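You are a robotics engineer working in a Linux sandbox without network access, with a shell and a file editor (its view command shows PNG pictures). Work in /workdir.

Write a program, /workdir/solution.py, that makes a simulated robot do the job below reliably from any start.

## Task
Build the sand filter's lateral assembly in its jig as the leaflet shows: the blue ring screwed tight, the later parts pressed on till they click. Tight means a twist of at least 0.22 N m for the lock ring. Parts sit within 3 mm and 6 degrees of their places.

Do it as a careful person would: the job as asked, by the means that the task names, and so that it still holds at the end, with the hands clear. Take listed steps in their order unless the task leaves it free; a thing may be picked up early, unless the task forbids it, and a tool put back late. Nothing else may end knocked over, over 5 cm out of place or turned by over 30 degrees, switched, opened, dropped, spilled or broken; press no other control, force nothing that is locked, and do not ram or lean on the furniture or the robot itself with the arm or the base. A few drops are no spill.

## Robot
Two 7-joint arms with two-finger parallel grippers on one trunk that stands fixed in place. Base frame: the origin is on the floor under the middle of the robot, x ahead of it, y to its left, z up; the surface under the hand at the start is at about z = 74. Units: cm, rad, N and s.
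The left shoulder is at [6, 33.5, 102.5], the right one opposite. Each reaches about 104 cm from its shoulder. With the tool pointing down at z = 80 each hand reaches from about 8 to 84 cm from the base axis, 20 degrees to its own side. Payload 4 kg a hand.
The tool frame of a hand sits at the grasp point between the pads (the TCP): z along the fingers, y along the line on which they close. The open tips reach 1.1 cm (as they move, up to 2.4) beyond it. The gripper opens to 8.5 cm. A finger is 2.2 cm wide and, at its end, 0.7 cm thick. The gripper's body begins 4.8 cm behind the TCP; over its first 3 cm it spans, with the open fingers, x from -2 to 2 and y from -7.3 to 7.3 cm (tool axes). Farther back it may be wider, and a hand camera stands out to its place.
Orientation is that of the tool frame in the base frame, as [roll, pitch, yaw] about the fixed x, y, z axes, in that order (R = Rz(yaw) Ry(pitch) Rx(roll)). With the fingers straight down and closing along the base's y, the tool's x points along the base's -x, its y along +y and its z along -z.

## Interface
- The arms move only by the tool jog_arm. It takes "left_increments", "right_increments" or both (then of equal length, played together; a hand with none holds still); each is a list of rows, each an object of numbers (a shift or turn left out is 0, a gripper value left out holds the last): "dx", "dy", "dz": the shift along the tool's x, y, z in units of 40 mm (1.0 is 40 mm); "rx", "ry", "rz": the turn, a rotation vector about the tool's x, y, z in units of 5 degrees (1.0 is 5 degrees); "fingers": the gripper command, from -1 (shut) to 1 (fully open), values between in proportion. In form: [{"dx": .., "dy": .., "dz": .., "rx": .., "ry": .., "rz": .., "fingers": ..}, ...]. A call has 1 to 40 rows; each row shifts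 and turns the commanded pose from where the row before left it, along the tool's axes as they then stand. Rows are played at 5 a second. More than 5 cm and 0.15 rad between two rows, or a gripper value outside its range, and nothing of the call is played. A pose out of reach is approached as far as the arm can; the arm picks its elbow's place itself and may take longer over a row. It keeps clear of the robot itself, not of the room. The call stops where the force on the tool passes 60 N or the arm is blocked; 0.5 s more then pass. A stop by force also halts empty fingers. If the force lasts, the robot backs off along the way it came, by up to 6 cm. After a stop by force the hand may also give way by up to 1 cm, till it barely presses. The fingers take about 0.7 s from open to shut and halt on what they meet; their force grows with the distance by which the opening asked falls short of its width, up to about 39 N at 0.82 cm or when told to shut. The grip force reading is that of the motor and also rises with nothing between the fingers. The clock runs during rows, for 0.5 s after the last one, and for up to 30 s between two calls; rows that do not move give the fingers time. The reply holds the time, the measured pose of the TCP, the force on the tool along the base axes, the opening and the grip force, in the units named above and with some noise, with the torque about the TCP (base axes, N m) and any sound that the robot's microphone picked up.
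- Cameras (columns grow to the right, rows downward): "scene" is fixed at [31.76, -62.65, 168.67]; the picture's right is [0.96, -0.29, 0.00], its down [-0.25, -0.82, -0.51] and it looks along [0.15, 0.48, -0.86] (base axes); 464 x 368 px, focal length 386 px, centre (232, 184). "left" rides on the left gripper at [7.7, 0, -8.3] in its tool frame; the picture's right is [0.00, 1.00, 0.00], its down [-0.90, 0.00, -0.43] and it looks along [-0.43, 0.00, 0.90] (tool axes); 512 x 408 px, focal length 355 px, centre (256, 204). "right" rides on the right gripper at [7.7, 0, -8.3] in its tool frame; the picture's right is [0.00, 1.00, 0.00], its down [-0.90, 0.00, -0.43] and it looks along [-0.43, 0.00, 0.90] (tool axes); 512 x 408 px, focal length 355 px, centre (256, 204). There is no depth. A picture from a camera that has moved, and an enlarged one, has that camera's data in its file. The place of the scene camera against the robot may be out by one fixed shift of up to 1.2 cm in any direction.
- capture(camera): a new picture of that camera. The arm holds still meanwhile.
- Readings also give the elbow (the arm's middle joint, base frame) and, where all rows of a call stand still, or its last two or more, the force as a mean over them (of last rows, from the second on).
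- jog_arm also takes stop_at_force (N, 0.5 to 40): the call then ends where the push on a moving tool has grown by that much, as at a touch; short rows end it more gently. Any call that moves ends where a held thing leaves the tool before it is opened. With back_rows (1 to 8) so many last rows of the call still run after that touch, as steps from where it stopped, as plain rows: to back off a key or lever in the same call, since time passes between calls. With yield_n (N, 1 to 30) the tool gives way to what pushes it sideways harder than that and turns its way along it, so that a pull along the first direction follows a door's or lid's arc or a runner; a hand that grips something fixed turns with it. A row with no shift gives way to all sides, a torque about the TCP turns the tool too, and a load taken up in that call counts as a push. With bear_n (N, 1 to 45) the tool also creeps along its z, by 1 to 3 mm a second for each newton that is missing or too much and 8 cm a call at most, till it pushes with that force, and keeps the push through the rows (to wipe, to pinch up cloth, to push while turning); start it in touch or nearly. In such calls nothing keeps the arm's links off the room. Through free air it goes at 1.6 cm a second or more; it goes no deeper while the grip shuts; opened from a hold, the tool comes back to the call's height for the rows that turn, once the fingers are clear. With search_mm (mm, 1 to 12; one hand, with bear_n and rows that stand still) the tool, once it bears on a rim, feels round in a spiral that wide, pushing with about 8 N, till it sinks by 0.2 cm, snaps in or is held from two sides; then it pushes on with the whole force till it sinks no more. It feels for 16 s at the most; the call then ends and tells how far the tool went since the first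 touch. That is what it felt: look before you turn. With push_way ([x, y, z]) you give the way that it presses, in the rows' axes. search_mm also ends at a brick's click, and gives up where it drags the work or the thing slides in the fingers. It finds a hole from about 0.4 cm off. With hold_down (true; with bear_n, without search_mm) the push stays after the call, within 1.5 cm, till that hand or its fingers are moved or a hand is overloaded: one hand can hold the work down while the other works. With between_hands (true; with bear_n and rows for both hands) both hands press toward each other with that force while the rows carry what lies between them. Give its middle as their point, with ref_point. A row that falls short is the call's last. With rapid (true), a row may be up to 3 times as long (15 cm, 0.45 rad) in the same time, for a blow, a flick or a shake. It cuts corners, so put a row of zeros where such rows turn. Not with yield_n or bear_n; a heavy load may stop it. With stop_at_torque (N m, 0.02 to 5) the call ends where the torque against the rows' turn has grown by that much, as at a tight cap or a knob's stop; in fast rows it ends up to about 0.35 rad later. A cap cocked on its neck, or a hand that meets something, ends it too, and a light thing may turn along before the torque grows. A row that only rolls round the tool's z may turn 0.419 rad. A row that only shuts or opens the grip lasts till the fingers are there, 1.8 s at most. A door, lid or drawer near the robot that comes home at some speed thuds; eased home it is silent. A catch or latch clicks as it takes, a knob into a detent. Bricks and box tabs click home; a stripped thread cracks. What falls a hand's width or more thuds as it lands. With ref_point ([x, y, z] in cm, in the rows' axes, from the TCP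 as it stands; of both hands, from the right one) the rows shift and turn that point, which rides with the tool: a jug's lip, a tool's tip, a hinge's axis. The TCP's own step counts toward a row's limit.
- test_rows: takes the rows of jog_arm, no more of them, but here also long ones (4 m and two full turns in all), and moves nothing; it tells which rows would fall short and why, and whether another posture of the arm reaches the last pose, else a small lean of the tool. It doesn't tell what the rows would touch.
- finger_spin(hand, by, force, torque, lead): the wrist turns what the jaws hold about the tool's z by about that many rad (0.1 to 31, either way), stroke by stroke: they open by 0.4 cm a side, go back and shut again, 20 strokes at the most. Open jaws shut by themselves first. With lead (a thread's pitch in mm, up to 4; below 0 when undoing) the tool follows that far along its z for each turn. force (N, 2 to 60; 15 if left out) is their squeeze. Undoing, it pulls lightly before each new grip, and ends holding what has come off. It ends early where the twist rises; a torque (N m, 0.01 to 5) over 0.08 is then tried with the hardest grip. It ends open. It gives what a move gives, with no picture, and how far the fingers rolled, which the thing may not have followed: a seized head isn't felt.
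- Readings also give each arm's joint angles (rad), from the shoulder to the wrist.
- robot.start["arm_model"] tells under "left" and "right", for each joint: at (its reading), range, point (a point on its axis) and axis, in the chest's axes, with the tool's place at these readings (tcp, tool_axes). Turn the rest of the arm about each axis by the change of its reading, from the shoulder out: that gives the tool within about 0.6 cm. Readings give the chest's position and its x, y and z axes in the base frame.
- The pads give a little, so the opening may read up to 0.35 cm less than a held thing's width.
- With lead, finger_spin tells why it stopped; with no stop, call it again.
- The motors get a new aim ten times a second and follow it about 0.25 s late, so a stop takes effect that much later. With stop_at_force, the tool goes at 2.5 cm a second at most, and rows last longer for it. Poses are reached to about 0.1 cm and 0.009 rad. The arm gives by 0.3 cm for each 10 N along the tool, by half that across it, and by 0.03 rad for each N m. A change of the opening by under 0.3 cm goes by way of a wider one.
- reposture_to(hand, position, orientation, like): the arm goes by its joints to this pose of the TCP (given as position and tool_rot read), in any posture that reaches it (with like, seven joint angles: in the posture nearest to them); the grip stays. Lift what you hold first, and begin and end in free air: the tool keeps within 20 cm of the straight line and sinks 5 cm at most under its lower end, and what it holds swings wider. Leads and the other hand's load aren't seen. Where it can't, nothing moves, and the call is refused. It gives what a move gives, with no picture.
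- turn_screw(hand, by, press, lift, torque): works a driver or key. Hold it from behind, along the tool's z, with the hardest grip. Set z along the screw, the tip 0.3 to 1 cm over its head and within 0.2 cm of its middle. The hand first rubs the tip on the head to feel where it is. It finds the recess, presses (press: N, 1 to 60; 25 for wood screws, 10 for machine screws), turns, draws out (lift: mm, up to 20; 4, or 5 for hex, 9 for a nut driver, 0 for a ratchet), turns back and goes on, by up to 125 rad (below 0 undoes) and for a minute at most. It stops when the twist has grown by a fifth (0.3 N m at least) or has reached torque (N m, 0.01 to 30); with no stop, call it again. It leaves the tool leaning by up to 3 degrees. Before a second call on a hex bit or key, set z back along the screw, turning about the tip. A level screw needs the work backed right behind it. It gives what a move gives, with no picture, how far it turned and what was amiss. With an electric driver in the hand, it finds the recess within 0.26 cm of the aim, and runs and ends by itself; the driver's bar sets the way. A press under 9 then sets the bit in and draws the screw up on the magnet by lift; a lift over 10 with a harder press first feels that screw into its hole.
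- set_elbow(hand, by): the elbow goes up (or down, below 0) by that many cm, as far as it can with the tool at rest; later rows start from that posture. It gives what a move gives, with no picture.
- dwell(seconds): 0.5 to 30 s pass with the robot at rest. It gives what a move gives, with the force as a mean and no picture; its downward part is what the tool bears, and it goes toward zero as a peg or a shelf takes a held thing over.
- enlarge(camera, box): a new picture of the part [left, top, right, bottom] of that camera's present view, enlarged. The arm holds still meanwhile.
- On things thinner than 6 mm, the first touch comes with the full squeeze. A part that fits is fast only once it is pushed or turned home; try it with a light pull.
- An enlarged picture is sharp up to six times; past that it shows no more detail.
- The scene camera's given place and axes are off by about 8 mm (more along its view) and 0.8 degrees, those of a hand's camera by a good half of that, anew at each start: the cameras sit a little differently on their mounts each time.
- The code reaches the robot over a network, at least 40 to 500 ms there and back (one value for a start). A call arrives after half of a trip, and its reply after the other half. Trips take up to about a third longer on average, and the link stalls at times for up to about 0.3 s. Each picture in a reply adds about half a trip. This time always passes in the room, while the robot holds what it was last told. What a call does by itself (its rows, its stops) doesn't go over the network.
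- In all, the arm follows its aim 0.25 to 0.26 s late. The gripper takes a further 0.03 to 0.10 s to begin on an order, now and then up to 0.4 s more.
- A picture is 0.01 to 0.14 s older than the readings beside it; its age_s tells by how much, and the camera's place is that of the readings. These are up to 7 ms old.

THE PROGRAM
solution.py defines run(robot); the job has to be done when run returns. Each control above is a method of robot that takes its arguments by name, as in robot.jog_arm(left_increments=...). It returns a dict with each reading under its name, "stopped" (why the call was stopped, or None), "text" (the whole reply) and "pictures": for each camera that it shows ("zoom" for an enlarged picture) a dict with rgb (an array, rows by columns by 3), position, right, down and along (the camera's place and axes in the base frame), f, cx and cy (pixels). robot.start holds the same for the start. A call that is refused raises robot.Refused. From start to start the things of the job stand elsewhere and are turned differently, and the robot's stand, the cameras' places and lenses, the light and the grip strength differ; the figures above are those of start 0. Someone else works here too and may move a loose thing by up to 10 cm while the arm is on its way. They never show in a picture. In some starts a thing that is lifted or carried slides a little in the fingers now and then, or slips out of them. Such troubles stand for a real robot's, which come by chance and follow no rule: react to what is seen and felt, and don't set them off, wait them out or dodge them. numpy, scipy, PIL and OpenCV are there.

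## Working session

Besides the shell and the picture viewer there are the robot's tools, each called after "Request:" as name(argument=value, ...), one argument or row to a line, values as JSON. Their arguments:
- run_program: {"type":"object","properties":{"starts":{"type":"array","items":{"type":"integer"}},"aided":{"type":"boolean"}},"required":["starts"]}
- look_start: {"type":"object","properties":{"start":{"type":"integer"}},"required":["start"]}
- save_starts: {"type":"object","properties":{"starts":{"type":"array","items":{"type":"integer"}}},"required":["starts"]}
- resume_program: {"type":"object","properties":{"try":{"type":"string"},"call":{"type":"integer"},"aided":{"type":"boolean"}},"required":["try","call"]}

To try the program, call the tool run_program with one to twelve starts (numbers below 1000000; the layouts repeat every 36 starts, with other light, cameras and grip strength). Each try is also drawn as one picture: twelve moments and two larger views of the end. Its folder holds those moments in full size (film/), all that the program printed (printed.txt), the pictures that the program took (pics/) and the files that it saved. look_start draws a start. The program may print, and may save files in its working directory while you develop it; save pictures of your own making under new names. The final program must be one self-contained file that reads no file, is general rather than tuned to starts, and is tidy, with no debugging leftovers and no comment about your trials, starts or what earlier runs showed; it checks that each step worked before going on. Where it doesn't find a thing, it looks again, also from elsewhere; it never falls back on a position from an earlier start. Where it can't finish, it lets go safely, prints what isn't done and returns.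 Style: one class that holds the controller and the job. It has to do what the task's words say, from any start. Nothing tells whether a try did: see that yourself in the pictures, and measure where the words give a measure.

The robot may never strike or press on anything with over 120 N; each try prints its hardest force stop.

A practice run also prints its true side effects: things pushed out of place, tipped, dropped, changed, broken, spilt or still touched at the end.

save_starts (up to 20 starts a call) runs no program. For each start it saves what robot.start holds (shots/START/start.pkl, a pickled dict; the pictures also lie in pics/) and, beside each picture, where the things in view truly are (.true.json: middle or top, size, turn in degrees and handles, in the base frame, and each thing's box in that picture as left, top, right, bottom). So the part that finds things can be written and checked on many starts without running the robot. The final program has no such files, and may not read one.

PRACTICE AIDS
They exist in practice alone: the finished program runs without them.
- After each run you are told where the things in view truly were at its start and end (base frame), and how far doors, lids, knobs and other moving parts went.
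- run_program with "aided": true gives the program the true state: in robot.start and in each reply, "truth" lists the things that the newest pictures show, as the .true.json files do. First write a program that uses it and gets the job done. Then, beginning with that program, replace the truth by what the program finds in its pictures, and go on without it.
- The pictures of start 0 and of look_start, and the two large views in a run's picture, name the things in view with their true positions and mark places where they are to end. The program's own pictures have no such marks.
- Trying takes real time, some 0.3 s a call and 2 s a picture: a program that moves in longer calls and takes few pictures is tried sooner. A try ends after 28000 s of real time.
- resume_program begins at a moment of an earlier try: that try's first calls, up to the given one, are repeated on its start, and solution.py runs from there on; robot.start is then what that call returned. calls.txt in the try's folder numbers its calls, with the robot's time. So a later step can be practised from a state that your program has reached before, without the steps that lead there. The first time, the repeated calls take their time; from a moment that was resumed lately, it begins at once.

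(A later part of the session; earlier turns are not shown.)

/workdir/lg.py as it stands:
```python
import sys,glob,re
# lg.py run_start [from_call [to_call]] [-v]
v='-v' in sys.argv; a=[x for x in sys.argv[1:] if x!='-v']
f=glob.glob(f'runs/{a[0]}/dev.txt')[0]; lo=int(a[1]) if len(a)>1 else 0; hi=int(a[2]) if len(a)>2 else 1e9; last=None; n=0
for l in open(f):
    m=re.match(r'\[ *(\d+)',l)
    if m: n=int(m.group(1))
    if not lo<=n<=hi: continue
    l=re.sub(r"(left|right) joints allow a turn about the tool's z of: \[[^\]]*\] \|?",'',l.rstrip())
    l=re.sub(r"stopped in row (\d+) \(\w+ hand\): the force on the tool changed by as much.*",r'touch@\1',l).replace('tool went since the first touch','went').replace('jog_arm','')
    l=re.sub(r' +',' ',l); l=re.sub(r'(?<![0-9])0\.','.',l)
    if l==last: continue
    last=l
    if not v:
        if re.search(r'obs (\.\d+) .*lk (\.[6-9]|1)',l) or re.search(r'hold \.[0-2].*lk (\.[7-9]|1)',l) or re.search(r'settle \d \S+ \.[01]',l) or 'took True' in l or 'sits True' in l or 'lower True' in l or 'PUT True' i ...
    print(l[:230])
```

```bash
cd /workdir; ls runs/029_start76; python3 lg.py 029_start76 -v | tail -70
```

```text
cal.pkl
calls.txt
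dev.txt
film.png
log.pkl
printed.txt
solution.py
[323 849] settle 1 .17 .05
[324 849] obs .18 (55.69,-23.81,82.17) lk .81 .81 err(-.01,-.01,.17)
[325 851] took True w 1.21
[329 856] hold .21 (.01,.02,6.06) (-.01,-.00,-1.00) lk .85 err(-.04,.02,-.00)
[332 858] hold .04 (-.00,.00,6.07) (-.01,-.01,-1.00) lk .83 err(.02,.02,-.01)
[334 861] settle 1 .36 .06
[335 861] ~ touch@9
[337 865] settle 1 .1 .06
[338 865] ~ heard: snap | touch@18
[338 870] lower True (-.18,.02,.01)
[341 874] obs .17 (40.79,-.50,83.44) lk .78 .74 err(-.01,-.00,.04)
[341 874] PUT True
[341 874] TAKE bleed screen right (46.15,-35.80,75.40) cost 1.0 tilt 10/10 -> (3.70,.00,11.70)
[343 879] obs .1 (46.20,-35.85,75.41) lk .95 err(.10,-.05,.11)
[344 880] settle 1 .45 .07
[346 885] settle 1 .33 .03
[347 885] obs .16 (46.12,-35.82,75.29) lk .98 err(.02,-.02,-.01)
[348 886] took True w 1.61
[352 892] hold .09 (-.10,.01,1.92) (-.17,.01,-.99) lk .83 err(.07,-.00,.02)
[354 896] settle 1 .24 .06
[355 896] ~ heard: snap | touch@11
[355 899] lower True (-.03,-.04,.03)
[358 902] obs .14 (40.87,-.47,90.33) lk .93 err(.07,.03,.13)
[358 902] PUT True
[358 902] TAKE standpipe left (65.63,39.73,83.56) cost .9 tilt 0/0 -> (.00,.00,9.20)
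[361 918] obs .12 (65.61,39.75,83.56) lk .86 err(.11,-.05,.06)
[362 920] settle 1 .17 .11
[364 924] settle 1 .16 .06
[365 924] obs .07 (65.61,39.75,83.49) lk .80 .80 err(.11,-.05,-.01)
[366 926] took True w 3.2
[370 933] hold .09 (.00,-.04,9.93) (-.00,-.01,-1.00) lk .84 err(.20,-.05,.04)
[373 938] settle 2 .14 .07
[374 938] ~ touch@22
[375 942] ~ search the left went: [.05, .01, -.08] | heard: snap | stopped in row 2 (left hand): it sank and bears again, or is held from two sides; the commanded pose is now the meas
[375 944] lower True (.03,-.03,.05)
[378 948] obs .27 (44.67,-.63,87.81) lk .81 .81 err(.17,-.13,.11)
[378 948] PUT True
[378 948] TAKE diffuser cup right (35.96,-38.91,76.50) cost 1.1 tilt 10/10 -> (.00,.00,19.20)
[381 964] obs .09 (36.02,-38.91,76.52) lk .91 err(.12,-.01,.02)
[383 968] obs .03 (35.99,-38.91,76.52) lk .90 err(.09,-.01,.02)
[384 970] took True w 5.55
[388 977] hold .1 (.06,.02,2.86) (-.18,.00,-.98) lk .87 err(.01,-.03,.06)
[392 982] settle 3 .12 .14
[393 982] ~ heard: snap | touch@16
[393 986] lower True (-.00,-.03,-.01)
[396 990] obs .09 (44.53,-.47,97.77) lk .89 err(.03,.03,.07)
[396 990] PUT True
[396 990] TAKE sand shield left (42.62,45.65,75.31) cost 1.1 tilt 1/0 -> (.00,.00,22.50)
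[399 1006] obs .09 (42.60,45.67,75.29) lk .97 err(.10,-.03,-.11)
[400 1008] settle 1 .3 .13
[404 1014] settle 3 .22 .05
[405 1014] obs .19 (42.57,45.67,75.41) lk .93 err(.07,-.03,.01)
[406 1016] took True w 1.75
[408 1018] ~ stopped in row 13 (left hand): the held thing left the tool; the commanded pose is now the measured one
[408 1021] TRAVEL SHORT (49.11,19.08,87.76) (44.63,-.58,106.17) [.463, .529, .225, 1.749, -.147, .878, .295]
[408 1021] FIND_AGAIN sand shield (49.07,19.10,85.66)
[414 1030] stock shie(50,31,75.5)
[414 1030] PUT False
[414 1030] TAKE sand shield left (50.05,31.14,75.49) cost .4 tilt 0/0 -> (.00,.00,22.50)
[416 1038] obs .09 (50.03,31.18,75.45) lk .93 err(.03,-.02,.05)
[417 1040] settle 1 .36 .1
[419 1043] obs .16 (50.02,31.14,75.33) lk .96 err(.02,-.06,-.07)
[420 1044] took True w 1.79
[424 1050] hold .15 (.11,.07,2.32) (.02,.00,-1.00) lk .90 err(.12,.03,-.00)
[427 1052] hold .05 (.14,.09,2.32) (.02,.00,-1.00) lk .92 err(.13,-.03,.02)
[431 1058] settle 3 .21 .13
[432 1058] ~ heard: snap, pop | touch@11
[432 1060] lower True (.06,.03,.18)
[435 1064] obs .1 (44.62,-.50,101.13) lk .95 err(.12,-.10,-.07)
[435 1064] PUT True
```

```bash
cd /workdir; cat src/e_control.py
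```

```text
# ---------------------------------------------------------------- the robot at work

SPINS = np.array([spun(angle) for angle in np.arange(48) * np.pi / 24])
SPOTS = np.array([0.08 * np.sqrt(number + 1) * level(2.4 * number) for number in range(1, 13)])
STANDOFF = 4.5          # from a grip to where the hand stands to look at the part
PATIENCE = 10           # setbacks that one step of the leaflet may meet
MOST_SURVEYS = 7        # of the whole table, before the search for a part is given up


class Assembler:
    """Moves the arms, keeps what is known about the table and builds the assembly."""

    def __init__(self, robot):
        self.robot, self.reply = robot, robot.start
        self.shoulder, self.lens, self.mount, self.tint, self.optics = {}, {}, {}, {}, {}
        for hand in SIDE:
            picture = robot.start['pictures'][hand]
            self.shoulder[hand] = np.add(robot.start['chest position'], robot.start['arm_model'][hand]['point'][1])
            self.lens[hand] = inverse(self.tool(hand)) @ camera_pose(picture)
            self.optics[hand] = picture
            self.mount[hand] = np.eye(4)
            self.tint[hand] = np.zeros(2)
        self.hub, self.hub_seen_by = None, {}
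        self.table = 74.0
        self.heights, self.bare = np.full(MAP_SHAPE, self.table + TALLEST, np.float32), None
        self.loose, self.seated, self.held, self.clicked = [], [], None, False
        self.parked, self.surveys, self.false_leads, self.done = set(), 0, [], []

    # ------------------------------------------------------------ the arms

    def tool(self, hand):
        axes = Rotation.from_euler('xyz', self.reply[hand + '_tool_rot']).as_matrix()
        return pose_of(self.reply[hand + '_position'], axes)

    def width(self, hand):
        return self.reply[hand + '_gripper_width']

    def arm(self, hand, poses):
        """With the elbow up: the way from the shoulder to the wrist, the elbow's axis and the forearm's direction."""
        reach = poses[..., :3, 3] - WRIST * poses[..., :3, 2] - self.shoulder[hand]
        distance = np.linalg.norm(reach, axis=-1, keepdims=True)
        across = unit(np.cross(UP, reach))
        cosine = np.clip((distance ** 2 + FOREARM ** 2 - UPPER_ARM ** 2) / (2 * distance * FOREARM), -1, 1)
        return reach, across, unit(cosine * reach - np.sqrt(1 - cosine ** 2) * np.cross(reach, across))

    def posture(self, hand, poses):
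        """With the elbow up: the wrist's distance from the shoulder, the forearm's twist, the bend and the roll."""
        camera, side, fingers, _ = np.moveaxis(poses[..., :3, :], -1, 0)
        reach, across, forearm = self.arm(hand, poses)
        hinge = np.cross(forearm, fingers)
        twist = angle_between(hinge, across)
        sense = np.where(twist < 2.2, 1, -1)
        outward = np.cross(fingers, hinge)
        return (np.linalg.norm(reach, axis=-1), twist, sense * angle_between(forearm, fingers),
                np.arctan2(sense * dot(outward, side), sense * dot(outward, camera)))

    def arm_sinking(self, hand, ground, poses):
        """How deep the forearm lies in the map, even if the elbow isn't quite up."""
        reach, _, forearm = self.arm(hand, poses)
        course = unit(forearm + 0.5 * unit(reach))
        spots = np.array([self.shoulder[hand] + reach - back * course for back in np.linspace(0, FOREARM, 6)])
        return np.max(ground.widest[map_index(spots)] + ARM_RADIUS - spots[..., 2], axis=0)

    def slouch(self, hand, poses):
        """With the elbow up: how far the upper arm leans out. Near upright, the shoulder's joints get tangled."""
        reach = self.arm(hand, poses)[0]
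        distance = np.linalg.norm(reach, axis=-1)
        cosine = (distance ** 2 + UPPER_ARM ** 2 - FOREARM ** 2) / (2 * distance * UPPER_ARM)
        return angle_between(reach, UP) - np.arccos(np.clip(cosine, -1, 1))

    def strain(self, hand, poses):
        """Nothing in an easy posture, about 1 at the edge of the arm's range and steeply more past it."""
        distance, twist, bend, roll = self.posture(hand, poses)
        from_other = poses[..., :2, 3] - self.shoulder[OTHER[hand]][:2]
        room = np.minimum(*(np.linalg.norm(from_other - back * poses[..., :2, 2], axis=-1) for back in (0, WRIST)))
        excess = np.array([(distance - 66) / 6, (32 - distance) / 6, (twist - 0.9) / 0.9, (bend - 1.55) / 0.35,
                           (0.65 - bend) / 0.4, (abs(roll) - 2.1) / 0.6, (38 - room) / 10,
                           (0.1 - self.slouch(hand, poses)) / 0.5])
        return np.sum(np.maximum(excess, 0) ** 2 + 60 * np.maximum(excess - 1, 0), axis=0)

    def eased(self, hand, pose):
        """The pose, leaned out or in about the TCP as far as the arm's range demands."""
        leans = np.linspace(-0.9, 0.9, 181)
        poses = np.repeat(pose[None], len(leans), axis=0)
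        poses[:, :3, :3] = turn(np.outer(leans, unit(np.cross(pose[:3, 3] - self.shoulder[hand], UP)))) @ pose[:3, :3]
        distance, _, bend, _ = self.posture(hand, poses)
        excess = np.maximum([(distance - 72) / 20, (26 - distance) / 20, bend - 1.88], 0).sum(axis=0)
        return poses[np.argmin(100 * excess + abs(leans))]

    def route(self, hand, start, goal, step=4.0, bowed=False):
        """Poses along a line, straight or bowed about the shoulder, turning the way round that the wrist allows."""
        (azimuth, lean), (last_azimuth, last_lean) = azimuth_and_lean(start), azimuth_and_lean(goal)
        shift, sweep = goal[:3, 3] - start[:3, 3], wrap(last_azimuth - azimuth)
        pivot = self.shoulder[hand][:2]
        radii = [np.linalg.norm(pose[:2, 3] - pivot) for pose in (start, goal)]

        def between(share):
            point = start[:3, 3] + share * shift
            if bowed:
                point[:2] = pivot + unit(point[:2] - pivot) * np.interp(share, (0, 1), radii)
            return pose_of(point, tool_axes(azimuth + share * sweep, lean + share * (last_lean - lean)))

        if abs(sweep) + np.linalg.norm(last_lean - lean) + np.hypot(*shift[:2]) / 30 > 0.4:
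            rolls = np.unwrap(self.posture(hand, np.array([between(share) for share in np.linspace(0, 1, 16)]))[3])
            roll = -SIDE[hand] * self.reply[hand + '_joint angles'][6]
            roll += wrap(rolls[0] - roll) + rolls[-1] - rolls[0]
            sweep -= 2 * np.pi * round(roll / (2 * np.pi))
        turning = abs(sweep) + np.linalg.norm(last_lean - lean)
        count = int(np.ceil(max(np.linalg.norm(shift) / step, turning / 0.14, 1)))
        return [between(share) for share in np.arange(1, count + 1) / count]

    def play(self, hand, poses, opening=None, **options):
        """Leads the tool through the poses; tells whether it went all the way."""
        while poses:
            rows, last = [], self.tool(hand)
            poses = list(subdivided(last, poses))
            for pose in poses[:40]:
                step, last = inverse(last) @ pose, pose
                values = np.concatenate([step[:3, 3] / 4, np.degrees(turn_vector(step[:3, :3])) / 5])
                rows.append(dict(zip(('dx', 'dy', 'dz', 'rx', 'ry', 'rz'), values.round(6).tolist())))
            if opening is not None:
                rows[0]['fingers'] = float(min(opening / 4.25 - 1, 1))
            self.reply, poses = self.robot.jog_arm(**{hand + '_increments': rows}, **options), poses[40:]
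            self.clicked |= 'snap' in self.reply['text']
            if self.reply['stopped'] or rows_between(last, self.tool(hand)) > 0.4:
                return False
        return True

    def glide(self, hand, goal, step=4.0, **options):
        return self.play(hand, self.route(hand, self.tool(hand), goal, step) + [goal], **options)

    def settle(self, hand, goal, tolerance=0.1):
        """Takes up the play in the joints: nudges the tool until it stands at a goal close by."""
        for _ in range(3):
            error = inverse(goal) @ self.tool(hand)
            if np.hypot(gap(goal, self.tool(hand)), 6 * np.linalg.norm(turn_vector(error[:3, :3]))) > tolerance:
                self.glide(hand, goal, 1.0)

    def set_fingers(self, hand, opening):
        self.play(hand, [self.tool(hand)] * 2, opening)

    def way(self, hand, goal, opening):
        """Poses up, across and down to the goal that clear everything; a held part is kept low where it can be."""
        points = box_points(hand_boxes(max(self.width(hand), opening or 0)), 2.0)
        if self.held:
            corner = self.held.kind.points.max(axis=0)
            points = np.vstack([points, carry(self.held.hold, box_points([(-corner, corner)], 1.5))])
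        ground = with_parts(self.heights, self.loose + self.seated)
        floor = np.maximum(ground.wide, self.table + 3) + 2.5
        start = self.tool(hand)
        across = [start] + self.route(hand, start, pose_of((*goal[:2, 3], start[2, 3]), goal[:3, :3]), 2.0, True)
        heights = np.full(len(across), -np.inf)
        heights[0], heights[-1] = start[2, 3], goal[2, 3]
        steps = np.arange(len(across))
        sag = abs(steps[:, None] - steps) * (3.0 if self.held else 0.0)
        poses = np.array(across)
        for _ in range(3):
            depths = np.maximum(sinking(floor, poses, points).max(axis=1), self.arm_sinking(hand, ground, poses) + 2)
            heights = np.max(np.maximum(heights, poses[:, 2, 3] + depths) - sag, axis=1)
            poses = np.array([self.eased(hand, pose_of((*pose[:2, 3], height), pose[:3, :3]))
                              for pose, height in zip(across, heights)])
        up = self.route(hand, start, pose_of(poses[0, :3, 3], start[:3, :3]), 3.0)
        down = self.route(hand, pose_of(poses[-1, :3, 3], goal[:3, :3]), goal, 3.0)
        return [self.eased(hand, pose) for pose in up] + thinned(poses) + [self.eased(hand, pose) for pose in down]

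    def travel(self, hand, goal, opening=None):
        """Brings the tool to the goal over whatever is in between; tells whether it got there."""
        first, second, third = self.reply[hand + '_joint angles'][:3]
        if not self.held and (abs(third) > 1.1 and second < 0.2 or max(abs(first), abs(third)) > 2):
            self.untangle(hand)
        for _ in range(2):
            if self.play(hand, self.way(hand, goal, opening) + [goal] * 2, opening):
                return True
            if self.reply['stopped']:
                break
            self.untangle(hand)
        return False

    def untangle(self, hand):
        """Lifts the tool clear and brings the elbow up by the arm's joints, there or else ahead of the shoulder."""
        tool = self.tool(hand)
        height = max(tool[2, 3], self.table + (44 if self.held else 36))
        for spot in (tool[:2, 3], self.shoulder[hand][:2] + (48, 0)):
            route = self.route(hand, self.tool(hand), pose_of((*spot, height), tool[:3, :3]))
            self.play(hand, [self.eased(hand, pose) for pose in route])
            now = self.tool(hand)
            if now[2, 3] < height - 4:
                return
            heading, (_, _, bend, roll) = bearing(self.arm(hand, now)[0]), self.posture(hand, now)
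            like = np.array([-SIDE[hand] * heading, self.slouch(hand, now), 0, 1.5, 0, bend, -SIDE[hand] * roll])
            with suppress(self.robot.Refused):
                self.reply = self.robot.reposture_to(hand=hand, position=self.reply[hand + '_position'],
                                                     orientation=self.reply[hand + '_tool_rot'], like=like.tolist())
                return

    def lookout(self, hand):
        """The hand's pose out at its side, from where its camera watches the jig."""
        point, outward = self.shoulder[hand] + np.array([28, 22 * SIDE[hand], 6]), 1.95 * SIDE[hand]
        return pose_of(point, tool_axes(outward, -0.65 * level(outward - np.pi / 2)))

    def park(self, hand):
        if hand not in self.parked:
            self.travel(hand, self.lookout(hand), 8.5)
            self.parked.add(hand)

    def use(self, hand):
        """Gives the hand the whole table to itself."""
        self.park(OTHER[hand])
        self.parked.discard(hand)

    # ------------------------------------------------------------ looking

    def look(self, hand, point=None, radius=None):
        """A view through the hand's camera; with a point, enlarged to what lies within radius of it."""
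        if point is None:
            picture = self.robot.capture(camera=hand)['pictures'][hand]
        else:
            optics = self.optics[hand]
            seen = carry(inverse(self.tool(hand) @ self.lens[hand] @ self.mount[hand]), point)
            half = np.array([optics['cx'], optics['cy']])
            span = half * np.clip(radius / seen[2] * optics['f'] / half[1], 0.2, 1)
            middle = np.clip(half + optics['f'] * seen[:2] / seen[2], span, 2 * half - span)
            box = np.round(np.concatenate([middle - span, middle + span])).astype(int).tolist()
            picture = self.robot.enlarge(camera=hand, box=box)['pictures']['zoom']
        return make_view(picture, self.mount[hand], self.tint[hand], self.tool(hand), self.width(hand))

    def look_at(self, hand, kind, pose):
        return self.look(hand, pose[:3, 3], max(kind.half_length, kind.radius) + 3)

    def vantage(self, hand, point, distance, roll=0.0, lean=0.0, sway=0.0, aside=0.0):
        """An easy pose from which the camera sees the point, aside cm off the middle of its picture."""
        heading = bearing(point - self.shoulder[hand])
        target = carry(self.lens[hand], np.array([aside, -0.1 * distance, distance]))
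        poses = []
        for outward in np.arange(-0.3, 0.8, 0.1):
            axes = tool_axes(heading + roll, outward * level(heading - np.pi / 2) + sway * level(heading))
            pose = pose_of(point - axes @ target, axes)
            poses.append((self.strain(hand, pose) + 2 * (outward - lean) ** 2, pose))
        return self.eased(hand, min(poses, key=lambda entry: entry[0])[1])

    def look_around(self, point, radius=None):
        """Views of a point from three sides by the better placed hand, enlarged if a radius is given."""
        poses = {hand: np.array([self.vantage(hand, point, 46, 0, lean, sway)
                                 for lean, sway in ((0.2, -0.3), (0.75, 0), (0.2, 0.3))]) for hand in SIDE}
        hand = min(SIDE, key=lambda hand: self.strain(hand, poses[hand]).sum() + 0.7 * (hand in self.parked)
                   - 0.03 * SIDE[hand] * point[1])
        self.use(hand)
        views = []
        for pose in poses[hand]:
            self.travel(hand, pose, 8.5)
            views.append(self.look(hand, point, radius) if radius else self.look(hand))
        return views

    def survey(self):
        """Views of the whole table, each time from somewhat different places."""
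        sway, views = (0, 0.2, -0.2)[self.surveys % 3], []
        self.surveys += 1
        for hand in SIDE:
            self.use(hand)
            for x, y, lean in ((45, 43, 0.15), (46, 13, 0.15), (71, 11, 0.45), (70, 40, 0.45)):
                self.travel(hand, self.vantage(hand, np.array([x, SIDE[hand] * y, self.table]), 54, 0, lean, sway), 8.5)
                views.append(self.look(hand))
                views[-1].hand = hand
        return views

    def calibrate_hand(self, hand, jig, extra):
        """Finds the hub and the true mounting of the hand's camera; tells whether the views agree on them."""
        guess, views = pose_of(jig + UP * (HUB_HEIGHT - JIG_HEIGHT)), []
        plain = [(37, 0, 0.7, 0, 0), (48, -0.9, 0.1, 0, -10), (38, -1.9, 0.2, 0.4, 0),
                 (34, 0, 0, 0, 0), (38, 1.9, 0.2, -0.4, 0), (48, 0.9, 0.1, 0, 10)]
        self.use(hand)
        for distance, roll, lean, sway, aside in plain + [(20, 1.2, 0, 0, 0), (20, -1.2, 0, 0, 0)]:
            pose = self.vantage(hand, guess[:3, 3], distance + 4 * extra, roll, lean, sway + 0.1 * extra, aside)
            self.travel(hand, pose)
            views.append(self.look(hand, guess[:3, 3], 9.5))
        self.park(hand)
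        views.append(self.look(hand, guess[:3, 3], 9.5))
        hub, mount, share = calibrate(views, len(plain), guess)
        if share > LIKELY:
            self.hub_seen_by[hand], self.mount[hand] = hub, mount
        return share > LIKELY

    def inspect(self, part, rises=(0,)):
        """Measures a part anew in enlarged views from several sides; tells whether it is what it seemed."""
        kind, poses = part.kind, [shifted(part.pose, UP * rise) for rise in rises]
        views = self.look_around(part.pose[:3, 3], max(kind.half_length, kind.radius) + 3)
        part.pose, score = refine_any_way(kind, poses, views, self.table)
        return score > LIKELY and gap(part.pose, self.hub) > 0.9        # the bare hub resembles its cover

    def take_stock(self, views):
        """Brings the list of loose parts up to date with the views."""
        def still_there(part):
            seen = showing(views, part.pose)
            return len(seen) < 2 or refine(part.kind, part.pose, seen)[1] > 0.6 * part.score

        self.loose, tried = [part for part in self.loose if still_there(part)], []
        for lift, kind in product((0, 3, 6), reversed(KINDS)):
            for part in detect(kind, views, self.hub, self.loose + self.seated, lift) if self.missing(kind) else ():
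                known = self.loose + self.seated
                letdowns = sum(not distinct(part, [lead]) for lead in self.false_leads)
                if self.missing(kind) and distinct(part, known + tried) and (letdowns < 2 or part.score > LIKELY):
                    lead = Record(kind=kind, pose=part.pose)
                    if part.score > CERTAIN or self.inspect(part) and distinct(part, known):
                        self.loose.append(part)
                    else:
                        tried.append(lead)
        self.false_leads += tried

    def at_hand(self, kind):
        return [part for part in self.loose if part.kind is kind]

    def missing(self, kind):
        return len(kind.seats) > sum(part.kind is kind for part in self.loose + self.seated)

    def map_all(self, views):
        self.take_stock(views)
        self.heights, self.bare = map_table(views, self.hub, self.loose + self.seated)

    def check_seat(self, kind):
        """Looks whether a missing part has fallen into its seat or lodges over it."""
        if len(kind.seats) == 1 and self.missing(kind):
            halfway = shifted(self.hub @ kind.seats[0], UP * kind.entry / 2)
            part = Record(kind=kind, pose=halfway, shunned=[], score=LIKELY)
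            if self.inspect(part, np.linspace(-0.5, 0.5, 5) * kind.entry):
                self.loose.append(part)

    def find_again(self, part):
        """Looks about the place where a part was last seen, and then everywhere."""
        self.loose = [other for other in self.loose if other is not part]
        count = len(self.at_hand(part.kind))
        self.take_stock(self.look_around(np.append(part.pose[:2, 3], self.table + 3)))
        if np.hypot(*(part.pose - self.hub)[:2, 3]) < JIG_RADIUS:
            self.check_seat(part.kind)
        if len(self.at_hand(part.kind)) <= count:
            self.map_all(self.survey())

    def get_bearings(self):
        """Finds the jig, calibrates both cameras on the hub and maps the table."""
        for hand in SIDE:
            self.untangle(hand)
        for _ in range(3):
            views = self.survey()
            for hand in SIDE:
                self.tint[hand] = table_tint([view.rgb for view in views if view.hand == hand])
            for view in views:
                view.masks = colour_masks(view.rgb, self.tint[view.hand])
            jig = find_jig(views, self.table)
            if jig is not None:
                break
        else:
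            return False
        for hand in reversed(SIDE):
            if not any(self.calibrate_hand(hand, jig, extra) for extra in range(3)):
                return False
        for view in views:
            view.camera = view.camera @ self.mount[view.hand]
        self.hub = self.hub_seen_by['left']
        self.table = self.hub[2, 3] - HUB_HEIGHT
        self.map_all(views)
        return True
```

```bash
cd /workdir; grep -l "pop" runs/*/dev.txt | wc -l; grep -n "pop" runs/*/dev.txt | cut -c1-220 | tail -40; cat dev_rec.py; cat runs/029_start76/printed.txt | tail
```

```text
4
runs/019_start3/dev.txt:425:[348  904]     ~ jog_arm  left joints allow a turn about the tool's z of: [3.665, -3.316] | heard: pop
runs/019_start8/dev.txt:484:[456 1195]     ~ jog_arm  left joints allow a turn about the tool's z of: [3.665, -3.142] | heard: snap, pop | stopped in row 7 (left hand): the force on the tool changed by as much as was ask
runs/019_start9/dev.txt:427:[369  990]     ~ jog_arm  left joints allow a turn about the tool's z of: [3.491, -3.491] | heard: pop
runs/029_start76/dev.txt:246:[432 1058]     ~ jog_arm  left joints allow a turn about the tool's z of: [5.236, -1.745] | heard: snap, pop | stopped in row 11 (left hand): the force on the tool changed by as much as was a
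import pickle as _pk, time as _time
class _Rec:
    def __init__(s, robot):
        s.robot=robot; s.start=robot.start; s.Refused=robot.Refused; s.n=0
        s.f=open('log.pkl','wb'); s.put('start',{},robot.start,True)
    def put(s,name,kw,r,full=False):
        r=dict(r)
        if not full and r.get('pictures'): r['pictures']={k:{a:b for a,b in p.items() if a!='rgb'} for k,p in r['pictures'].items()}
        _pk.dump((s.n,name,kw,r),s.f); s.f.flush()
    def __getattr__(s,name):
        fn=getattr(s.robot,name)
        def call(**kw):
            try: r=fn(**kw)
            except s.Refused as e:
                print('REFUSED',name,str(e)[:200]); s.put('refused',kw,{'text':str(e)}); raise
            s.n+=1; s.put(name,kw,r); return r
        return call
The assembly is complete.
clock 1070.2 calls 436
```

```bash
cd /workdir; cat dev_log.py; cat t28.py; cat src/b_models.py
```

```text
import traceback as _tb
_KEY={'lateral':'slotted','hub cover':'cover','lock ring':'lock ring','air bleed tube':'bleed tube','bleed screen':'screen','standpipe':'standpipe','diffuser cup':'cup','sand shield':'shield'}
_S=Record(score=[],a=None,f=None,truth=None)
_lk=likeness
def likeness(k,p,v):
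    s=_lk(k,p,v); _S.score.append(s); return s
_tr=track
def track(*a,**k):
    r=_tr(*a,**k); _S.score.append(r[1]); return r
def _say(*x):
    print(f"[{_S.rec.n:3d} {_S.a.reply['clock']:4.0f}]",*x,file=_S.f,flush=True)
def _f(v): return '('+','.join(f'{x:.2f}' for x in v)+')'
def _err(kind,pose):
    T=[t for t in _S.truth or [] if _KEY[kind.name] in t['name'] and 'board' not in t['name']]
    if not T: return ''
    return ' err'+_f(min((pose[:3,3]-t['centre'] for t in T),key=np.linalg.norm))
def _tilt(T): return round(np.degrees(angle_between(T[:3,2],-UP)))
def _wrap(name,pre=None,post=None):
    fn=getattr(Assembler,name)
    def w(self,*a,**k):
        c=pre(self,*a,**k) if pre else None
        _S.score=[]; r=fn(self,*a,**k)
        if post: post(self,r,c,*a,**k)
        return r
    setattr(Assembler,name,w)
def _sc(): return ' lk '+' '.join(f'{s:.2f}' for s in sorted(_S.score)[::-1][:3])
_wrap('take',lambda s,m:_say('TAKE',m.part.kind.name,m.hand,_f(m.part.pose[:3,3]),f'cost {m.cost:.1f} tilt {_tilt(m.part.pose@m.grip)}/{_tilt(m.put)} ->',_f(m.target[:3,3])),lambda s,r,c,m:_say('  took',r,'w',s.width(m.hand)))
_wrap('put',None,lambda s,r,c,m:_say('  PUT',r))
_wrap('observe',None,lambda s,r,c,h,p:_say('  obs',None if r is None else round(r,2),_f(p.pose[:3,3]),_sc(),_err(p.kind,p.pose)))
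_wrap('measure_hold',None,lambda s,r,c,h:_say('  hold',round(r,2),_f(s.held.hold[:3,3]),_f(s.held.hold[:3,2]),_sc(),_err(s.held.kind,s.tool(h)@s.held.hold)))
_wrap('lower',None,lambda s,r,c,h,g,f:_say('  lower',r,_f(s.tool(h)[:3,3]-g[:3,3])))
_wrap('press_again',lambda s,m:_say('PRESS_AGAIN'))
_wrap('sits',None,lambda s,r,c,p,seat:gap(p.pose,s.hub@seat)<3 and _say('  sits',r,_f(p.pose[:3,3]-(s.hub@seat)[:3,3]),round(np.degrees(angle_between(p.pose[:3,2],(s.hub@seat)[:3,2])),1)))
_wrap('inspect',None,lambda s,r,c,p,*x:_say('  inspect',p.kind.name,r,f'was {p.score:.2f}',_f(p.pose[:3,3]),_f(p.pose[:3,2]),_sc(),_err(p.kind,p.pose)))
_wrap('find_again',lambda s,p:_say('  FIND_AGAIN',p.kind.name,_f(p.pose[:3,3])))
_wrap('survey',lambda s:_say('SURVEY'))
_wrap('untangle',lambda s,h:_say('  UNTANGLE',s.reply[h+'_joint angles'],' '.join(l for l in s.reply['text'].split('\n') if 'reach' in l or 'stopped' in l)[-110:]))
_wrap('put_away',lambda s:_say('  PUT_AWAY'))
_wrap('review',lambda s,k:_say('REVIEW'))
_wrap('settle',lambda s,h,g,t=0:(_S.rec.n,gap(s.tool(h),g)),lambda s,r,c,h,g,t=0:_S.rec.n>c[0] and _say('  settle',_S.rec.n-c[0],round(c[1],2),round(gap(s.tool(h),g),2)))
_wrap('take_stock',None,lambda s,r,c,v:_say('  stock',' '.join(f"{p.kind.name.split()[-1][:4]}({p.pose[0,3]:.0f},{p.pose[1,3]:.0f},{p.pose[2,3]:.1f})" for p in s.loose)))
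_wrap('calibrate_hand',None,lambda s,r,c,h,j,e:_say('cal',h,r,*((_f(s.hub_seen_by[h][:3,3]),round(np.degrees(bearing(s.hub_seen_by[h][:3,0])),2),_f(s.mount[h][:3,3])) if r else ())))
_wrap('tighten',None,lambda s,r,c,p:_say('TIGHTEN',r))
_wrap('travel',None,lambda s,r,c,h,g,o=None:r or _say('  TRAVEL SHORT',_f(s.tool(h)[:3,3]),_f(g[:3,3]),s.reply[h+'_joint angles']))
def run(robot):
    _S.f=open('dev.txt','w'); _S.rec=rec=_Rec(robot); put=rec.put
    def tap(name,kw,r,full=False):
        put(name,kw,r,full)
        if r.get('truth'): _S.truth=r['truth']
        t=r.get('text','')
        if name in('finger_spin',) or r.get('stopped') or 'heard' in t or 'search_mm' in kw:
            keep=[l.strip() for l in t.split('\n') if not l.startswith(('left_','right_','chest','clock','truth')) and l.strip()]
            _say('    ~',name,'search' if 'search_mm' in kw else '',' | '.join(keep)[:260])
    rec.put=tap
    _S.a=a=Assembler(rec)
    try: a.run()
    except Exception: _say(_tb.format_exc()); print(_tb.format_exc()[-600:])
    _pk.dump(dict(mount=a.mount,hub=a.hub_seen_by),open('cal.pkl','wb'))
    print('clock',a.reply['clock'],'calls',rec.n)
from dv import *
import re
for run in sorted(glob.glob('runs/021_*')+glob.glob('runs/019_*')):
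    d,L=load(run[5:]); kinds={}
    for l in open(d+'/dev.txt'):
        m=re.match(r'\[ *(\d+) +\d+\] TAKE (.*) (left|right)',l)
        if m: kinds[int(m[1])]=(m[2].split()[-1],m[3])
    out=[]
    for i,(n,name,kw,r) in enumerate(L):
        if name=='jog_arm' and ('snap' in r['text'] or 'search_mm' in kw):
            k,h=kinds[max(x for x in kinds if x<n)]
            prev=L[i-1][3]
            out.append(f"{k}{'*' if 'search_mm' in kw else ''}{'' if 'snap' in r['text'] else '!'} F{r[h+'_wrist_force'][2]:.0f}"+(f" dz{r[h+'_position'][2]-prev[h+'_position'][2]:.1f}" if 'search_mm' in kw else '')+f" g{r[h+'_grasp_force']:.0f}")
    print(run[5:],' | '.join(out))
# ---------------------------------------------------------------- the hand

WRIST, UPPER_ARM, FOREARM, ARM_RADIUS = 31.0, 42.1, 31.45, 5.5
FINGER_PLAY = 1.3       # by so much the fingers open wider than the part that they take


def tip_reach(opening):
    """How far the finger tips stand beyond the TCP."""
    return np.sqrt(5.715 ** 2 - (opening / 2 - 0.5) ** 2) - 3.26


def hand_boxes(opening):
    """The hand as boxes [low, high] in the tool frame: first the fingers, then the rest."""
    half, tip = opening / 2, tip_reach(opening)
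    finger = [((-1.1, half, tip - 3.8), (1.1, half + 0.75, tip)),
              ((-1.1, half + 0.7, tip - 4.0), (1.1, half + 1.45, tip - 0.7)),
              ((-1.95, half + 0.2, -6.0), (1.95, half + 3.1, tip - 3.5))]
    boxes = []
    for (x0, y0, z0), (x1, y1, z1) in finger:
        boxes += [((x0, y0, z0), (x1, y1, z1)), ((x0, -y1, z0), (x1, -y0, z1))]
    boxes += [((-2.0, -7.0, -10.0), (2.0, 7.0, -4.8)),          # knuckles
              ((-4.4, -4.4, -36.0), (4.4, 4.4, -7.8)),          # palm and wrist
              ((4.0, -2.3, -13.0), (11.0, 2.3, -7.0)),          # camera
              ((4.0, -4.6, -22.0), (9.5, 4.6, -13.0))]          # the wrist's own camera housing
    return np.array(boxes)


def box_points(boxes, spacing):
    """Points all over the surfaces of the boxes."""
    points = []
    for low, high in boxes:
        axes = [np.linspace(a, b, int(np.ceil((b - a) / spacing)) + 1) for a, b in zip(low, high)]
        lattice = np.array(list(product(*axes)))
        points.append(lattice[np.any((lattice == low) | (lattice == high), axis=1)])
    return np.vstack(points)


# ---------------------------------------------------------------- the parts

def piece(colour, *profile, corners=48):
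    """A convex piece of a part: the hull of the circles (height, radius) about its axis."""
    return Record(colour=colour, profile=np.array(profile),
                  points=np.vstack([circle(height, radius, corners) for height, radius in profile]))


def grip(station, slant, bite, width):
    """The tool's pose on a part, slanted from its upper end, the tips bite cm past its axis at station."""
    axes = turn(LEFT * slant) @ FLIP[:3, :3]
    return pose_of(UP * station + axes[:, 2] * (bite - tip_reach(width)), axes)


def end_grips(width, floor):
    """Grips over the upper end, down to floor. A grip is (tool's pose, width, drawback, whether it is firm)."""
    return [(grip(floor + 1.1 * abs(np.sin(slant)), slant, 0, width), width, 4 * slant ** 2, True)
            for slant in np.radians(np.arange(-30, 31, 10))]


def side_grips(width, stations, depths, firm=True):
    """Grips from the side, with a corner of the fingers so deep past the axis."""
    grips = []
    for station, depth, slant, spin in product(stations, depths, np.radians(np.arange(45, 136, 15)), (0, np.pi)):
        sine, cosine = np.sin(slant), abs(np.cos(slant))
        drawback = (0.5 + 0.8 * cosine) / depth + 0.2 * abs(station - stations[0])
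        grips.append((grip(station, slant, (depth - 1.1 * cosine) / sine, width) @ spun(spin), width, drawback, firm))
    return grips


def rim_grips(width, station, slants, offset=np.eye(4)):
    """Grips on the rim of a flat part, good enough to turn it over."""
    return [(offset @ grip(station, slant, 0.9, width) @ spun(spin), width, 1.0, False)
            for slant, spin in product(np.radians(slants), (0, np.pi))]


def make_kind(name, pieces, rims, seats, entry, grips, clicks=False):
    """A kind of part.

    rims are edges within its outline, seen from where they run anticlockwise; seats are its poses on
    the hub, and entry is the height over a seat at which it first meets the assembly.
    """
    points = np.vstack([body.points for body in pieces])
    half_length, radius = points[:, 2].max(), points[:, 0].max()

    def leaves_room(pose, width):
        spots = carry(pose, box_points(hand_boxes(width)[4:], 0.8))
        return not np.any((np.hypot(*spots[:, :2].T) < width / 2 + 0.4) & (abs(spots[:, 2]) < half_length + 0.4))

    poses, widths, drawbacks, firm = map(np.array, zip(*(entry for entry in grips if leaves_room(*entry[:2]))))
    return Record(name=name, pieces=pieces, rims=rims, seats=seats, entry=entry, clicks=clicks, grips=poses,
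                  widths=widths, drawbacks=drawbacks, firm=firm, colour=pieces[0].colour, points=points,
                  half_length=half_length, radius=radius, flat=half_length < 0.6 * radius)


def post_top(azimuth):
    """The top face of the hub's post at that corner of the octagon."""
    a, b = level(azimuth - np.pi / 8), level(azimuth + np.pi / 8)
    to_a, to_b = np.cross(UP, a), np.cross(b, UP)
    return np.array([5.5 * a + 1.18 * to_a, 5.953 * level(azimuth), 5.5 * b + 1.18 * to_b,
                     4.7 * b + 1.18 * to_b, 5.087 * level(azimuth), 4.7 * a + 1.18 * to_a]) + 0.3 * UP


SPIGOT = 3.7            # from the hub's axis, along its x
HUB_HEIGHT = 4.5        # of its middle over the table
JIG_RADIUS, JIG_HEIGHT = 15.8, 1.2
RIB_PITCH = 0.2         # on the bleed screen
THREAD_LENGTH, THREAD_PITCH_MM, TIGHT_TORQUE = 0.9, 3, 0.3
SLOTS = [turn(UP * (k + 0.5) * np.pi / 4) for k in range(8)]
HUB = Record(name='hub', pieces=[],
             rims=[circle(3.25, 2.096), circle(3.25, 1.637), circle(1.28, 0.615, offset=SPIGOT),
                   circle(1.28, 0.432, offset=SPIGOT)] + [post_top(k * np.pi / 4) for k in range(8)])

LATERAL = make_kind(
    'lateral',
    [piece('white', (-3.99, 1.3), (4.69, 1.3), (5.13, 1.18), (5.42, 0.8)),
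     piece('white', (-5.23, 0.9), (-3.99, 0.9)), piece('white', (-5.42, 1.25), (-5.23, 1.25))],
    rims=[], seats=[pose_of(slot @ (9.73, 0, -1.35), slot @ np.column_stack([UP, -LEFT, AHEAD])) for slot in SLOTS],
    entry=3.05, grips=side_grips(2.6, (0, -1.4, 1.2), (0.7, 0.35)))
COVER = make_kind(
    'hub cover', [piece('grey', (-0.9, 5.91), (-0.37, 5.91), corners=8), piece('grey', (-0.37, 2.7), (0.9, 2.7))],
    rims=[circle(0.9, 2.7), circle(0.9, 2.18), circle(-0.9, 2.18)[::-1], circle(-0.38, 0.94, offset=SPIGOT),
          circle(-0.38, 0.725, offset=SPIGOT), circle(-0.9, 0.725, offset=SPIGOT)[::-1]],
    seats=[pose_of((0, 0, 1.2))], entry=3.0,
    grips=end_grips(5.4, -0.2) + rim_grips(3.75, -0.63, range(150, 211, 15), spun(np.pi / 8) @ pose_of(3.6 * LEFT)))
RING = make_kind(
    'lock ring', [piece('blue', (-0.8, 2.9), (0.8, 2.9))],
    rims=[circle(0.8, 2.15), circle(-0.8, 2.15)[::-1]], seats=[pose_of((0, 0, 3.8))], entry=0.3,
    grips=end_grips(5.8, -0.45) + rim_grips(5.8, 0, range(45, 121, 15)))
TUBE = make_kind(
    'air bleed tube',
    [piece('yellow', (-6.25, 0.38), (6.13, 0.38), (6.25, 0.32)), piece('black', (4.87, 0.59), (5.47, 0.59))],
    rims=[], seats=[pose_of((SPIGOT, 0, 4.9))], entry=2.7, clicks=True,
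    grips=end_grips(1.2, 3.5) + side_grips(1.2, (5.0,), (0.35,)) + side_grips(0.76, (0, 2.5, -2.5), (0.3,), False))
SCREEN = make_kind(
    'bleed screen', [piece('red', (-1.3, 0.8), (1.1, 0.8), (1.3, 0.6))],
    rims=[circle(1.3, 0.6), circle(-1.3, 0.8)[::-1], circle(-1.3, 0.42)[::-1]],
    seats=[pose_of((SPIGOT, 0, 11.7))], entry=0.75, clicks=True,
    grips=end_grips(1.6, -0.8) + side_grips(1.6, (0.2,), (0.5,)))
STANDPIPE = make_kind(
    'standpipe', [piece('white', (-9.5, 1.6), (9.5, 1.6)), piece('blue', (6.7, 1.9), (7.3, 1.9))],
    rims=[circle(9.5, 1.6), circle(9.5, 1.25), circle(-9.5, 1.25)[::-1]],
    seats=[pose_of((0, 0, 9.2))], entry=3.6, clicks=True,
    grips=end_grips(3.2, 7.5) + side_grips(3.2, (3.5, 1.0, -1.5), (1.1, 0.6)))
CUP = make_kind(
    'diffuser cup',
    [piece('black', (-0.4, 1.98), (1.14, 2.79), (2.5, 2.79)), piece('black', (-2.5, 1.98), (-0.4, 1.98))],
    rims=[circle(2.5, 2.79), circle(2.5, 2.5), circle(-2.5, 1.65)[::-1]],
    seats=[pose_of((0, 0, 19.2))], entry=2.0, clicks=True,
    grips=end_grips(5.6, 0.6) + side_grips(5.6, (1.6,), (1.4,)) + side_grips(3.96, (-1.5,), (1.1,), False))
SHIELD = make_kind(
    'sand shield',
    [piece('orange', (-0.84, 2.8), (-0.6, 2.8), (-0.37, 2.53)), piece('orange', (-1.4, 2.26), (-0.84, 2.4)),
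     piece('orange', (-0.37, 0.89), (1.13, 0.89), (1.4, 0.73))],
    rims=[circle(1.4, 0.73), circle(-1.4, 2.26)[::-1]], seats=[pose_of((0, 0, 22.5))], entry=0.6, clicks=True,
    grips=end_grips(1.8, -0.2) + rim_grips(5.6, -0.72, range(45, 166, 15)))
KINDS = (LATERAL, COVER, RING, TUBE, SCREEN, STANDPIPE, CUP, SHIELD)


def is_seat(kind, target):
    return any(target is seat for seat in kind.seats)


def awkwardness(kind, pose):
    """What speaks against setting a part down like that."""
    return 0 if kind is LATERAL else 2 * angle_between(pose[:3, 2], UP) + 4 * (kind is TUBE)
```

```bash
cd /workdir; for r in 019_start3:425 019_start8:484 019_start9:427; do n=${r#*:}; echo == $r; sed -n "$((n-12)),$((n+8))p" runs/${r%:*}/dev.txt | sed 's/left joints allow[^|]*|//; s/right joints allow[^|]*|//' | cut -c1-200; done; cat dv.py | head -30
```

```text
== 019_start3:425
[330  866]   lower True (-0.01,0.02,0.08)
[333  870]   obs 0.06 (49.45,9.55,97.78)  lk 0.82 0.82  err(-0.05,0.05,0.08)
[333  870]   PUT True
[333  870] TAKE sand shield left (52.13,52.42,75.47) cost 0.9 tilt 0/0 -> (0.00,0.00,22.50)
[337  885]   obs 0.16 (52.08,52.44,75.34)  lk 0.93 0.93  err(-0.12,0.14,-0.06)
[339  890]   settle 1 0.19 0.06
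[340  890]   obs 0.2 (52.11,52.43,75.47)  lk 0.97 0.97  err(-0.09,0.13,0.07)
[342  894]   took True w 1.77
[344  898]   hold 0.11 (-0.07,-0.05,2.16) (-0.00,-0.00,-1.00)  lk 0.99  err(0.00,0.05,0.06)
[346  902]   settle 1 0.18 0.05
[347  902]     ~ jog_arm   heard: snap | stopped in row 8 (left hand): the force on the tool changed by as much as was asked; the commanded pose now lies on the row's line, as far along as the tool go
[347  904]   lower True (0.02,0.00,0.08)
[348  904]     ~ jog_arm   heard: pop
[350  907]   obs 0.11 (49.47,9.62,101.03)  lk 0.96 0.96  err(-0.03,0.12,0.03)
[350  907]   PUT True
== 019_start8:484
[439 1158]     ~ jog_arm   heard: snap | stopped in row 14 (right hand): the force on the tool changed by as much as was asked; the commanded pose now lies on the row's line, as far along as the tool 
[439 1162]   lower True (0.12,0.07,0.07)
[442 1165]   obs 0.13 (49.52,9.50,97.74)  lk 0.85 0.85  err(0.02,-0.00,0.04)
[442 1165]   PUT True
[442 1165] TAKE sand shield left (46.13,52.37,75.46) cost 0.9 tilt 0/0 -> (0.00,0.00,22.50)
[445 1177]   obs 0.12 (46.14,52.32,75.37)  lk 0.95 0.95  err(-0.06,0.02,-0.03)
[446 1178]   settle 1 0.42 0.16
[448 1183]   settle 1 0.22 0.09
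[449 1183]   obs 0.21 (46.19,52.33,75.52)  lk 1.00 1.00  err(-0.01,0.03,0.12)
[451 1187]   took True w 1.78
[453 1192]   hold 0.08 (0.02,-0.00,2.03) (0.01,-0.01,-1.00)  lk 0.99  err(-0.02,0.05,0.14)
[455 1195]   settle 1 0.22 0.07
[456 1195]     ~ jog_arm   heard: snap, pop | stopped in row 7 (left hand): the force on the tool changed by as much as was asked; the commanded pose now lies on the row's line, as far along as the to
[456 1197]   lower True (-0.04,0.01,0.20)
[459 1201]   obs 0.13 (49.44,9.60,101.10)  lk 0.98 0.98  err(-0.06,0.10,0.10)
[459 1201]   PUT True
== 019_start9:427
[348  928]   TRAVEL SHORT (59.36,26.37,115.98) (59.07,25.25,82.19) [1.302, 0.998, 0.88, 0.435, 0.075, 1.241, 2.21]
[348  928]   PUT False
[349  932]   UNTANGLE [1.407, 1.333, 0.897, 0.824, 0.01, 0.709, 1.84] 
[351  939]   UNTANGLE [1.422, 1.333, 0.923, 0.86, -0.01, 0.682, 1.841] 
[352  942]   TRAVEL SHORT (59.26,29.94,116.06) (59.32,29.18,82.19) [1.353, 1.0, 0.941, 0.52, 0.024, 1.072, 2.042]
[354  946]   hold 5.77 (-0.65,-0.13,5.42) (0.06,0.01,-1.00)  lk 0.57  err(6.87,0.39,-1.12)
[355  950]   UNTANGLE [1.581, 1.716, 1.358, 0.833, 0.122, 0.719, 1.316] 
[357  957]   UNTANGLE [1.585, 1.73, 1.374, 0.827, 0.127, 0.726, 1.295] 
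[358  959]   TRAVEL SHORT (57.65,29.88,116.06) (59.13,29.32,81.35) [1.623, 1.234, 1.391, 0.841, 0.183, 0.796, 1.761]
[358  959]   FIND_AGAIN air bleed tube (63.10,29.81,116.35)
[364  981]   stock shie(40,49,75.1) cup(38,-35,76.5) stan(68,2,83.5) scre(69,-33,75.4)
[364  981] SURVEY
[369  990]     ~ jog_arm   heard: pop
[374  999]     ~ jog_arm   heard: thud, thud, thud, thud
[381 1012]   stock shie(40,49,75.1) cup(38,-35,76.5) scre(69,-33,75.4) stan(73,14,76.0) tube(35,-57,74.4)
[381 1012]   PUT False
[381 1012] TAKE air bleed tube right (35.14,-57.06,74.37) cost 53.4 tilt 35/30 -> (-6.45,39.26,-3.94)
[383 1042]   obs 0.4 (35.24,-57.22,74.57)  lk 0.82 0.62  err(0.84,-1.32,0.07)
[384 1044]   settle 1 0.61 0.1
[385 1044]   obs 0.27 (35.40,-57.37,74.72)  lk 0.83 0.62  err(1.00,-1.47,0.22)
[386 1045]   settle 1 0.37 0.09
import pickle,glob,sys,os,time,json
for f in sorted(glob.glob('/workdir/src/*.py')):
    pass
exec(''.join(open(f).read() for f in sorted(glob.glob('/workdir/src/*.py'))))
np.set_printoptions(precision=3,suppress=True,linewidth=220)
def load(run):
    d=glob.glob(f'/workdir/runs/{run:03d}_*')[0] if isinstance(run,int) else '/workdir/runs/'+run
    L=[]
    with open(d+'/log.pkl','rb') as f:
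        while True:
            try: L.append(pickle.load(f))
            except Exception: break
    fs=sorted((f for f in glob.glob(d+'/pics/*.png') if not os.path.basename(f).startswith('000')),key=lambda f:int(os.path.basename(f).split('_')[0]))
    it=iter(fs)
    for n,name,kw,r in L[1:]:
        if name in('capture','enlarge'): r['file']=next(it,None)
    return d,L
def pic(d,n,r):
    (k,p),=r['pictures'].items()
    p=dict(p); p['rgb']=cv2.imread(r['file'])[...,::-1].copy(); return p
def tool_of(r,h): return pose_of(r[h+'_position'],Rotation.from_euler('xyz',r[h+'_tool_rot']).as_matrix())
def allviews(run,mount=None,only=None):
    d,L=load(run); st=L[0][3]; last=st; out=[]
    caps=[(kw['camera'],r) for n,name,kw,r in L[1:] if name=='capture'][:8]
    tint={h:table_tint([pic(d,0,r)['rgb'] for c,r in caps if c==h]) for h in SIDE}
    for n,name,kw,r in L[1:]:
        if name in('capture','enlarge'):
            h=kw['camera']
            if h=='scene' or (only and n not in only): continue
            v=make_view(pic(d,n,r),(mount or {}).get(h,np.eye(4)),tint[h],tool_of(last,h),last[h+'_gripper_width']); v.hand=h; v.n=n; v.zoom=name=='enlarge'; v.truth=r.get('truth'); out.append(v)
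```

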